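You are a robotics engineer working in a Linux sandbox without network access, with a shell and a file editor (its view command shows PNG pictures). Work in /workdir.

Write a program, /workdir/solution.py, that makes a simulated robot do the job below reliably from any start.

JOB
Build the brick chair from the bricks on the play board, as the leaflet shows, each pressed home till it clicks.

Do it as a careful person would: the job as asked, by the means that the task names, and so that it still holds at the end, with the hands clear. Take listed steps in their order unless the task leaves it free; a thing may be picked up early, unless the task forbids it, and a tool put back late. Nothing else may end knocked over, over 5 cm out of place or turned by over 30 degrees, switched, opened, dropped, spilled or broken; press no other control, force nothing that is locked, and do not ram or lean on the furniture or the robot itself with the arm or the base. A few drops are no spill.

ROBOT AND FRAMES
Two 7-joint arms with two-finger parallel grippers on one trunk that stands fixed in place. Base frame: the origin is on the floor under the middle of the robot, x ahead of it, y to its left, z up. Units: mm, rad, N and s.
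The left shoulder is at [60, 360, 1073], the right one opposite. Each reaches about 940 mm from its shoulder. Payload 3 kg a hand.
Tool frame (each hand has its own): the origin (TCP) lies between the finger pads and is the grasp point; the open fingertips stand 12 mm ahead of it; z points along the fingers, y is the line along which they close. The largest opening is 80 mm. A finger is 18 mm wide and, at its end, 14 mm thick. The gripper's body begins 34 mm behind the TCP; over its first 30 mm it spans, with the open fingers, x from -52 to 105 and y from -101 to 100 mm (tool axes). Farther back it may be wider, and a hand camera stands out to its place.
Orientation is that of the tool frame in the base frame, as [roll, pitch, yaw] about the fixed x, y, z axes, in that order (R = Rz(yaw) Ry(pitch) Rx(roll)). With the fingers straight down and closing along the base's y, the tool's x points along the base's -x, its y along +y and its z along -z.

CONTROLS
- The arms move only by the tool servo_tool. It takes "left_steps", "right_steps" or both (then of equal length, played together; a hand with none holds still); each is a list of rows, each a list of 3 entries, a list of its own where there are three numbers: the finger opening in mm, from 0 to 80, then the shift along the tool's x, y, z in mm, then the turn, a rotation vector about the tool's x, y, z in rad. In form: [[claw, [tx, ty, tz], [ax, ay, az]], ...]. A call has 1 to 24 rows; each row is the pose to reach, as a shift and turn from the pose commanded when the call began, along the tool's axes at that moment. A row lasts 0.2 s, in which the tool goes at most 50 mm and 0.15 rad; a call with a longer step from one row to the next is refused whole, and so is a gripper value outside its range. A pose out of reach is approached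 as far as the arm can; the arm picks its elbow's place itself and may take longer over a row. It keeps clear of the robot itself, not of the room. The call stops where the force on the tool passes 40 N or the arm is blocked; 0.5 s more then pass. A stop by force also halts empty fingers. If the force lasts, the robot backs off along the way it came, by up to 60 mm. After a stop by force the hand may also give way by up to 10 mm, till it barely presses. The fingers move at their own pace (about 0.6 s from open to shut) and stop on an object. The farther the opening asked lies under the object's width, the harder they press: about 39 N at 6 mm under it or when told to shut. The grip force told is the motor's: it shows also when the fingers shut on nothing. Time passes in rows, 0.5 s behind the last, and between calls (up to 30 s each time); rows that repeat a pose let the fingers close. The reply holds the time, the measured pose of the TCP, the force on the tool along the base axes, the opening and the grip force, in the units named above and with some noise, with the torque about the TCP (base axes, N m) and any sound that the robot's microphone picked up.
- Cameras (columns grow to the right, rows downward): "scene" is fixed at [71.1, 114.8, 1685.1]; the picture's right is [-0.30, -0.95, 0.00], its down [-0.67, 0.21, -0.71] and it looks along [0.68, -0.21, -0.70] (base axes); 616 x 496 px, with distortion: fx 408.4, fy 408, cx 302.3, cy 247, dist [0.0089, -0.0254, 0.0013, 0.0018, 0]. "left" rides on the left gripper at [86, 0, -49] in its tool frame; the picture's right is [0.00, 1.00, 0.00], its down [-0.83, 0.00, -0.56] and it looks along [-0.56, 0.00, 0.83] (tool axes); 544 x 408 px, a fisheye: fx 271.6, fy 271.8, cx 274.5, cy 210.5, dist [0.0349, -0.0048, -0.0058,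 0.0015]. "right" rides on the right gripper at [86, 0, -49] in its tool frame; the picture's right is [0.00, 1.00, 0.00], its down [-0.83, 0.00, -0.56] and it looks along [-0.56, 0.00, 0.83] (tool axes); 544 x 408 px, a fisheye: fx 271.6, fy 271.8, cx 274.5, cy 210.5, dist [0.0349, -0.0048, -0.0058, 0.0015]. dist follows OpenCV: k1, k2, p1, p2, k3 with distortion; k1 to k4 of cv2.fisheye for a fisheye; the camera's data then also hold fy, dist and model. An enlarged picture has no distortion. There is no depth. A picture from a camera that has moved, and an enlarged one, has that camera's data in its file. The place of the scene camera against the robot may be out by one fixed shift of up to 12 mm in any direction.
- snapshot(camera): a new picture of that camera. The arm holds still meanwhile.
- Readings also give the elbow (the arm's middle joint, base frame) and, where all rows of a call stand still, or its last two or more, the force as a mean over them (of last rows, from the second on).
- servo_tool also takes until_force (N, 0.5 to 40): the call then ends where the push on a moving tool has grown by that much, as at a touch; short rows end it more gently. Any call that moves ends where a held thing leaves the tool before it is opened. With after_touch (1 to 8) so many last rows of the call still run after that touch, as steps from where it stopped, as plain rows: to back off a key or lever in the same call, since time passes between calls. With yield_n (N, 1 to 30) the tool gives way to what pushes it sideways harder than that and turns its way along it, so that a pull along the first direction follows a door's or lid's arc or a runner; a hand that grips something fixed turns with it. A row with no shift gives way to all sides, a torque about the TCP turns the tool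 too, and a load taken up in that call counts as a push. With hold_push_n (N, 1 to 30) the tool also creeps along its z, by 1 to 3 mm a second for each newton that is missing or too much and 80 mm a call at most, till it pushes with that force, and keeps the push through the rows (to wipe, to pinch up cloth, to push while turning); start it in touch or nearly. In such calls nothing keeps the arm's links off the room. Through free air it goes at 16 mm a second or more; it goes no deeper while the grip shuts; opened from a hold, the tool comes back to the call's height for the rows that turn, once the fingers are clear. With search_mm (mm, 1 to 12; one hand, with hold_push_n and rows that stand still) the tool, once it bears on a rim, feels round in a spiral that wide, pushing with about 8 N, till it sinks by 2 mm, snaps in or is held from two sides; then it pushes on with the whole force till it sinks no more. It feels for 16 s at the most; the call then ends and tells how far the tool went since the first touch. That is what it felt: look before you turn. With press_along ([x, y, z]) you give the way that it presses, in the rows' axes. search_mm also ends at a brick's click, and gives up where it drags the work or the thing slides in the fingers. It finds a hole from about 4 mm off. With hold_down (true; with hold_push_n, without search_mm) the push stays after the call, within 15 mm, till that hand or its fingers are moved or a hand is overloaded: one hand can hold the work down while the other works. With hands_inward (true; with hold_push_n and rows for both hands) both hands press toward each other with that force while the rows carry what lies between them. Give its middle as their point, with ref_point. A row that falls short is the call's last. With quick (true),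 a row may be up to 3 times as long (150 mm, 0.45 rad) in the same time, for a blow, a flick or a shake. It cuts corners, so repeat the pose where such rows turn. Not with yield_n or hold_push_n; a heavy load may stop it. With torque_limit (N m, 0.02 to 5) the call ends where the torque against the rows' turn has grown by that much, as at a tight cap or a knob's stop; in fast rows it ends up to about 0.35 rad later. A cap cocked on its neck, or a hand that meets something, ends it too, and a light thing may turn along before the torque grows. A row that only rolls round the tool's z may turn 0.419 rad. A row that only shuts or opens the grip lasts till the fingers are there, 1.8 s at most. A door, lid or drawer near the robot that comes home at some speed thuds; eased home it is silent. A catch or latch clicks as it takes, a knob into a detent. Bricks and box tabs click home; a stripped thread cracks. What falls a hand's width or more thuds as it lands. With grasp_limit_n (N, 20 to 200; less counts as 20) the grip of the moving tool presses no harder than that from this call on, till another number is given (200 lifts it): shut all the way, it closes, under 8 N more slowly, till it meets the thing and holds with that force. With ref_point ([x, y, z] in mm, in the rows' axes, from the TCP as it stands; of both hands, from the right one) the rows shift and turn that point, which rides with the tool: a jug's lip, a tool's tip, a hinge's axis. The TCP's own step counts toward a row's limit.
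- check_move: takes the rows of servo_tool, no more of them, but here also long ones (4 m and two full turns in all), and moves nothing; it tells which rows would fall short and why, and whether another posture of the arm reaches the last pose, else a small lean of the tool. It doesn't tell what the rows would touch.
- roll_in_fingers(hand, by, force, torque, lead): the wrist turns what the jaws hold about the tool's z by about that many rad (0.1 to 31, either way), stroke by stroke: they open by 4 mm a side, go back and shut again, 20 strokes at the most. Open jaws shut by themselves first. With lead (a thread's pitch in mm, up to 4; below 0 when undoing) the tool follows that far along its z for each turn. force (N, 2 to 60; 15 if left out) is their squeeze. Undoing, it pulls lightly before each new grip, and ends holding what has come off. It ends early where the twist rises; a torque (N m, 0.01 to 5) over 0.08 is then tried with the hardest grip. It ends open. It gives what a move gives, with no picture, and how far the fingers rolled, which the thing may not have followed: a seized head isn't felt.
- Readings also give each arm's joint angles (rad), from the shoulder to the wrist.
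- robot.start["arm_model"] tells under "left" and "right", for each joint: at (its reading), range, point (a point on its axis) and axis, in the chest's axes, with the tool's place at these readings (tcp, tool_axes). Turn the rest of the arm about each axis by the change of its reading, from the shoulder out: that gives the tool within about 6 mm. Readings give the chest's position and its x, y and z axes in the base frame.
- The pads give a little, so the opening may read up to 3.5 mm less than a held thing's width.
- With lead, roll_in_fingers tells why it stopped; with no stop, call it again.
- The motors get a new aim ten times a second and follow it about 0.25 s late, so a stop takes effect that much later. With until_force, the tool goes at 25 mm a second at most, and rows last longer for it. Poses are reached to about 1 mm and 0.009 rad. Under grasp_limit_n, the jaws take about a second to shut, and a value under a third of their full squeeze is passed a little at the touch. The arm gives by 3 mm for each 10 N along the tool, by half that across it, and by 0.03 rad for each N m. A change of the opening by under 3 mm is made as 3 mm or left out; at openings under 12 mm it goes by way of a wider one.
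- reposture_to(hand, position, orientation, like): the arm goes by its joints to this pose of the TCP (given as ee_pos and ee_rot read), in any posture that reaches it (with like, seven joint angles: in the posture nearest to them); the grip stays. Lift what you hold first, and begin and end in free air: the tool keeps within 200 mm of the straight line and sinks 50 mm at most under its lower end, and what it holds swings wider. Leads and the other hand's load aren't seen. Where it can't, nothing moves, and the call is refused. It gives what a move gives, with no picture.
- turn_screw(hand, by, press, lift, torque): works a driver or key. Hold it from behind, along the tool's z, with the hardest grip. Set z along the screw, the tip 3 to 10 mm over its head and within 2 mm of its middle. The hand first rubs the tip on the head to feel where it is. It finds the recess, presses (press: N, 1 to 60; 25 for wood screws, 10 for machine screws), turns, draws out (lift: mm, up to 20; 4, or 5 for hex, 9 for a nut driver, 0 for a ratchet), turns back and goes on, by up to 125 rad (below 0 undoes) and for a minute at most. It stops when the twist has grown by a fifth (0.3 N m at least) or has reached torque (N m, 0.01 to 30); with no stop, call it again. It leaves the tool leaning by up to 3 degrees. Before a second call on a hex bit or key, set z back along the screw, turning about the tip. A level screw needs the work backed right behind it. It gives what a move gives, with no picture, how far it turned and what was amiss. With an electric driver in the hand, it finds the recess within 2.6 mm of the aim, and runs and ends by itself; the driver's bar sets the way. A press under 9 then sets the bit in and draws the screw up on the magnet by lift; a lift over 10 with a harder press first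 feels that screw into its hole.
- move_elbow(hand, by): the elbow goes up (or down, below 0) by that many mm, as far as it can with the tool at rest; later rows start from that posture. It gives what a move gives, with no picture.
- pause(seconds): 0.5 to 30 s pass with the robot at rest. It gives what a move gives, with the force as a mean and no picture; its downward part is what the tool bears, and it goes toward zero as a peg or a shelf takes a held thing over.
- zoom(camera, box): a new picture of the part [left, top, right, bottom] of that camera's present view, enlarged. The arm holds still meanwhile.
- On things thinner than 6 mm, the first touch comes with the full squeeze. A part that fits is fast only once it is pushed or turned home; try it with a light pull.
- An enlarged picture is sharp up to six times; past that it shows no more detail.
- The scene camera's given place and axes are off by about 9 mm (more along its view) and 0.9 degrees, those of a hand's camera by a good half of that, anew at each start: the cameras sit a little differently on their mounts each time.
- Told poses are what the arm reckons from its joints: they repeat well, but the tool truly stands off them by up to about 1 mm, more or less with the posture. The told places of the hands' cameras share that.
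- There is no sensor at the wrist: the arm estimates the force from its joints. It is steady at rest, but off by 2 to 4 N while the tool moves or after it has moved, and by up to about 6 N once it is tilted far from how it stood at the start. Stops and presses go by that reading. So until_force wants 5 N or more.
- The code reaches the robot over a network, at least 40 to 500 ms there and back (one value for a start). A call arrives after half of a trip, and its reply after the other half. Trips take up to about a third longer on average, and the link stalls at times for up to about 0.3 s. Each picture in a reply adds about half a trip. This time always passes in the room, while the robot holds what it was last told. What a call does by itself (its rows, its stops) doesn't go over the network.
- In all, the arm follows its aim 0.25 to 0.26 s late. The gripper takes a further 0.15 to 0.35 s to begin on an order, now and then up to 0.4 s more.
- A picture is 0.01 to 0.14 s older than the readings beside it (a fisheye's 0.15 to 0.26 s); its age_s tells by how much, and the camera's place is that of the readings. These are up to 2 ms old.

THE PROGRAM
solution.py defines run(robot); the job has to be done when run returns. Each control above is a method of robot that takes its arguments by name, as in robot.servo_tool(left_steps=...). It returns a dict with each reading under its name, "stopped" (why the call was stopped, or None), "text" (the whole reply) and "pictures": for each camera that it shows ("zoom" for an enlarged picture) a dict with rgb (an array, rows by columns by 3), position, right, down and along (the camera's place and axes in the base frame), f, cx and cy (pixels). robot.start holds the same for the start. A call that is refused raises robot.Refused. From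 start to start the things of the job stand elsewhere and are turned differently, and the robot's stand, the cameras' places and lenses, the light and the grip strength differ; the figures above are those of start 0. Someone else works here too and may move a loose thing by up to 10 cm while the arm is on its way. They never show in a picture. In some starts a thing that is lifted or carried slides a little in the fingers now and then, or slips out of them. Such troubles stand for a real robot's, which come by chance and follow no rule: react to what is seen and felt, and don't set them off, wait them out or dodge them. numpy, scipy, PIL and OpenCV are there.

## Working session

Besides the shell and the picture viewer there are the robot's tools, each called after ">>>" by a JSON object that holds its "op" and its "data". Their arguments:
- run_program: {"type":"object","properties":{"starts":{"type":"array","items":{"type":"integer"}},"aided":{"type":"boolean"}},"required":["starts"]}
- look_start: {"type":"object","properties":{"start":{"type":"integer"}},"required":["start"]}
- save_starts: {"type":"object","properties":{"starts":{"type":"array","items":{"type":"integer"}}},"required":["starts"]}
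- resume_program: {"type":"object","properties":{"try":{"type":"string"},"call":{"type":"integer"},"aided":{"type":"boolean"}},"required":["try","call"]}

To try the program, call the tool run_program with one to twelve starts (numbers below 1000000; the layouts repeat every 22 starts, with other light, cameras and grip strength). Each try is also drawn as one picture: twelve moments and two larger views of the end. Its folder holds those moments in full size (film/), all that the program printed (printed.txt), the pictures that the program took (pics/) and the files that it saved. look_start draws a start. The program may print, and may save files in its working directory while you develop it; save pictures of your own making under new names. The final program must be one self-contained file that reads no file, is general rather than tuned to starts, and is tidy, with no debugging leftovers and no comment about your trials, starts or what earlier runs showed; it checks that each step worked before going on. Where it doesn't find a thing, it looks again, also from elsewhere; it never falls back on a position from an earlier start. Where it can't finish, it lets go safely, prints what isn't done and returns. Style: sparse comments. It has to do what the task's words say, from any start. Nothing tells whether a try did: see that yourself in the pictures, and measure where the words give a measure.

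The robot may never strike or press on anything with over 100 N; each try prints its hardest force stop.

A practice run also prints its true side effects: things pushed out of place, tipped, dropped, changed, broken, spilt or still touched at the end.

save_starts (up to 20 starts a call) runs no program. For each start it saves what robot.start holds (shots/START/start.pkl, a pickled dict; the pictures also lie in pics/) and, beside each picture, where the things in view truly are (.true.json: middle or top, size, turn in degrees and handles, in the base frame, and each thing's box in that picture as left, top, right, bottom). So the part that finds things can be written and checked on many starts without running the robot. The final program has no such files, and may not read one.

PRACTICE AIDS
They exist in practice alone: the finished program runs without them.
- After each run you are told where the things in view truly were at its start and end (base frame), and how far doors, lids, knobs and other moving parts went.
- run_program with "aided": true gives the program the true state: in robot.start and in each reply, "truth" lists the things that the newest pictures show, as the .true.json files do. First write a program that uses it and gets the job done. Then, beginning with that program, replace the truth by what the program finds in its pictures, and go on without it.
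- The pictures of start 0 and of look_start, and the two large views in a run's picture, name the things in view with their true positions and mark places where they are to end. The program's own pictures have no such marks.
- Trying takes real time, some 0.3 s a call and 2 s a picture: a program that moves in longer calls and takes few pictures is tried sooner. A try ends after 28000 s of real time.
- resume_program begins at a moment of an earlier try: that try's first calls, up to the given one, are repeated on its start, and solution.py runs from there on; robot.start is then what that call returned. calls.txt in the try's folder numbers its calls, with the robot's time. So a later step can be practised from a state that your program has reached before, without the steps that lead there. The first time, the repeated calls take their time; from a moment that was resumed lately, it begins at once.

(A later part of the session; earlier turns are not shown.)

```bash
cd /workdir; cmp solution.py runs/024_start5037/solution.py && cmp solution.py runs/023_start5016/solution.py && echo identical; cat runs/02[34]_start*/printed.txt | sed 's/the \(red\|yellow\|orange\|brown\) [0-9x]* [a-z]*/the piece/' | sort | uniq -c; python - <<'E'
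import glob
from PIL import Image
ims=[]
for r in ('024_start5028','024_start5033','023_start5023','023_start5025'):
    f=sorted(glob.glob(f'/workdir/runs/{r}/pics/*.png'),key=lambda p:int(''.join(c for c in p.split('/')[-1].split('_')[0] if c.isdigit()) or 0))
    a=Image.open(f[-1]).convert('RGB');a.thumbnail((330,330));b=Image.open(sorted(glob.glob(f'/workdir/runs/{r}/film/*'))[-1]).convert('RGB');b.thumbnail((330,330));ims.append((a,b))
S=Image.new('RGB',(1320,600))
for k,(a,b) in enumerate(ims): S.paste(a,(330*k,0));S.paste(b,(330*k,332))
S.save('/workdir/v/end.png')
E
```

```text
identical
     22 The chair is built.
      1 Trying again: the fingers did not get round the piece
      1 Trying again: the piece does not slip over its studs
      2 Trying again: the piece is no longer between the fingers
      1 Trying again: the piece is not home
      6 Trying again: the piece is not where it was seen
      4 Trying again: the piece lies less handy than it seemed
```

View /workdir/v/end.png

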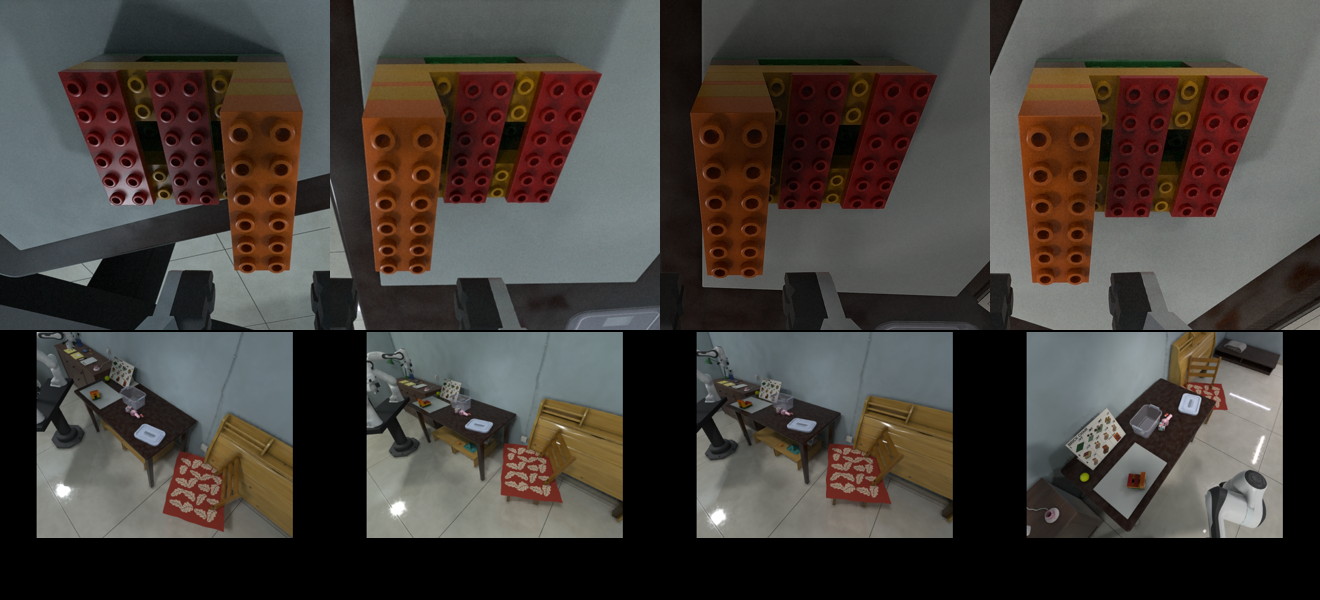

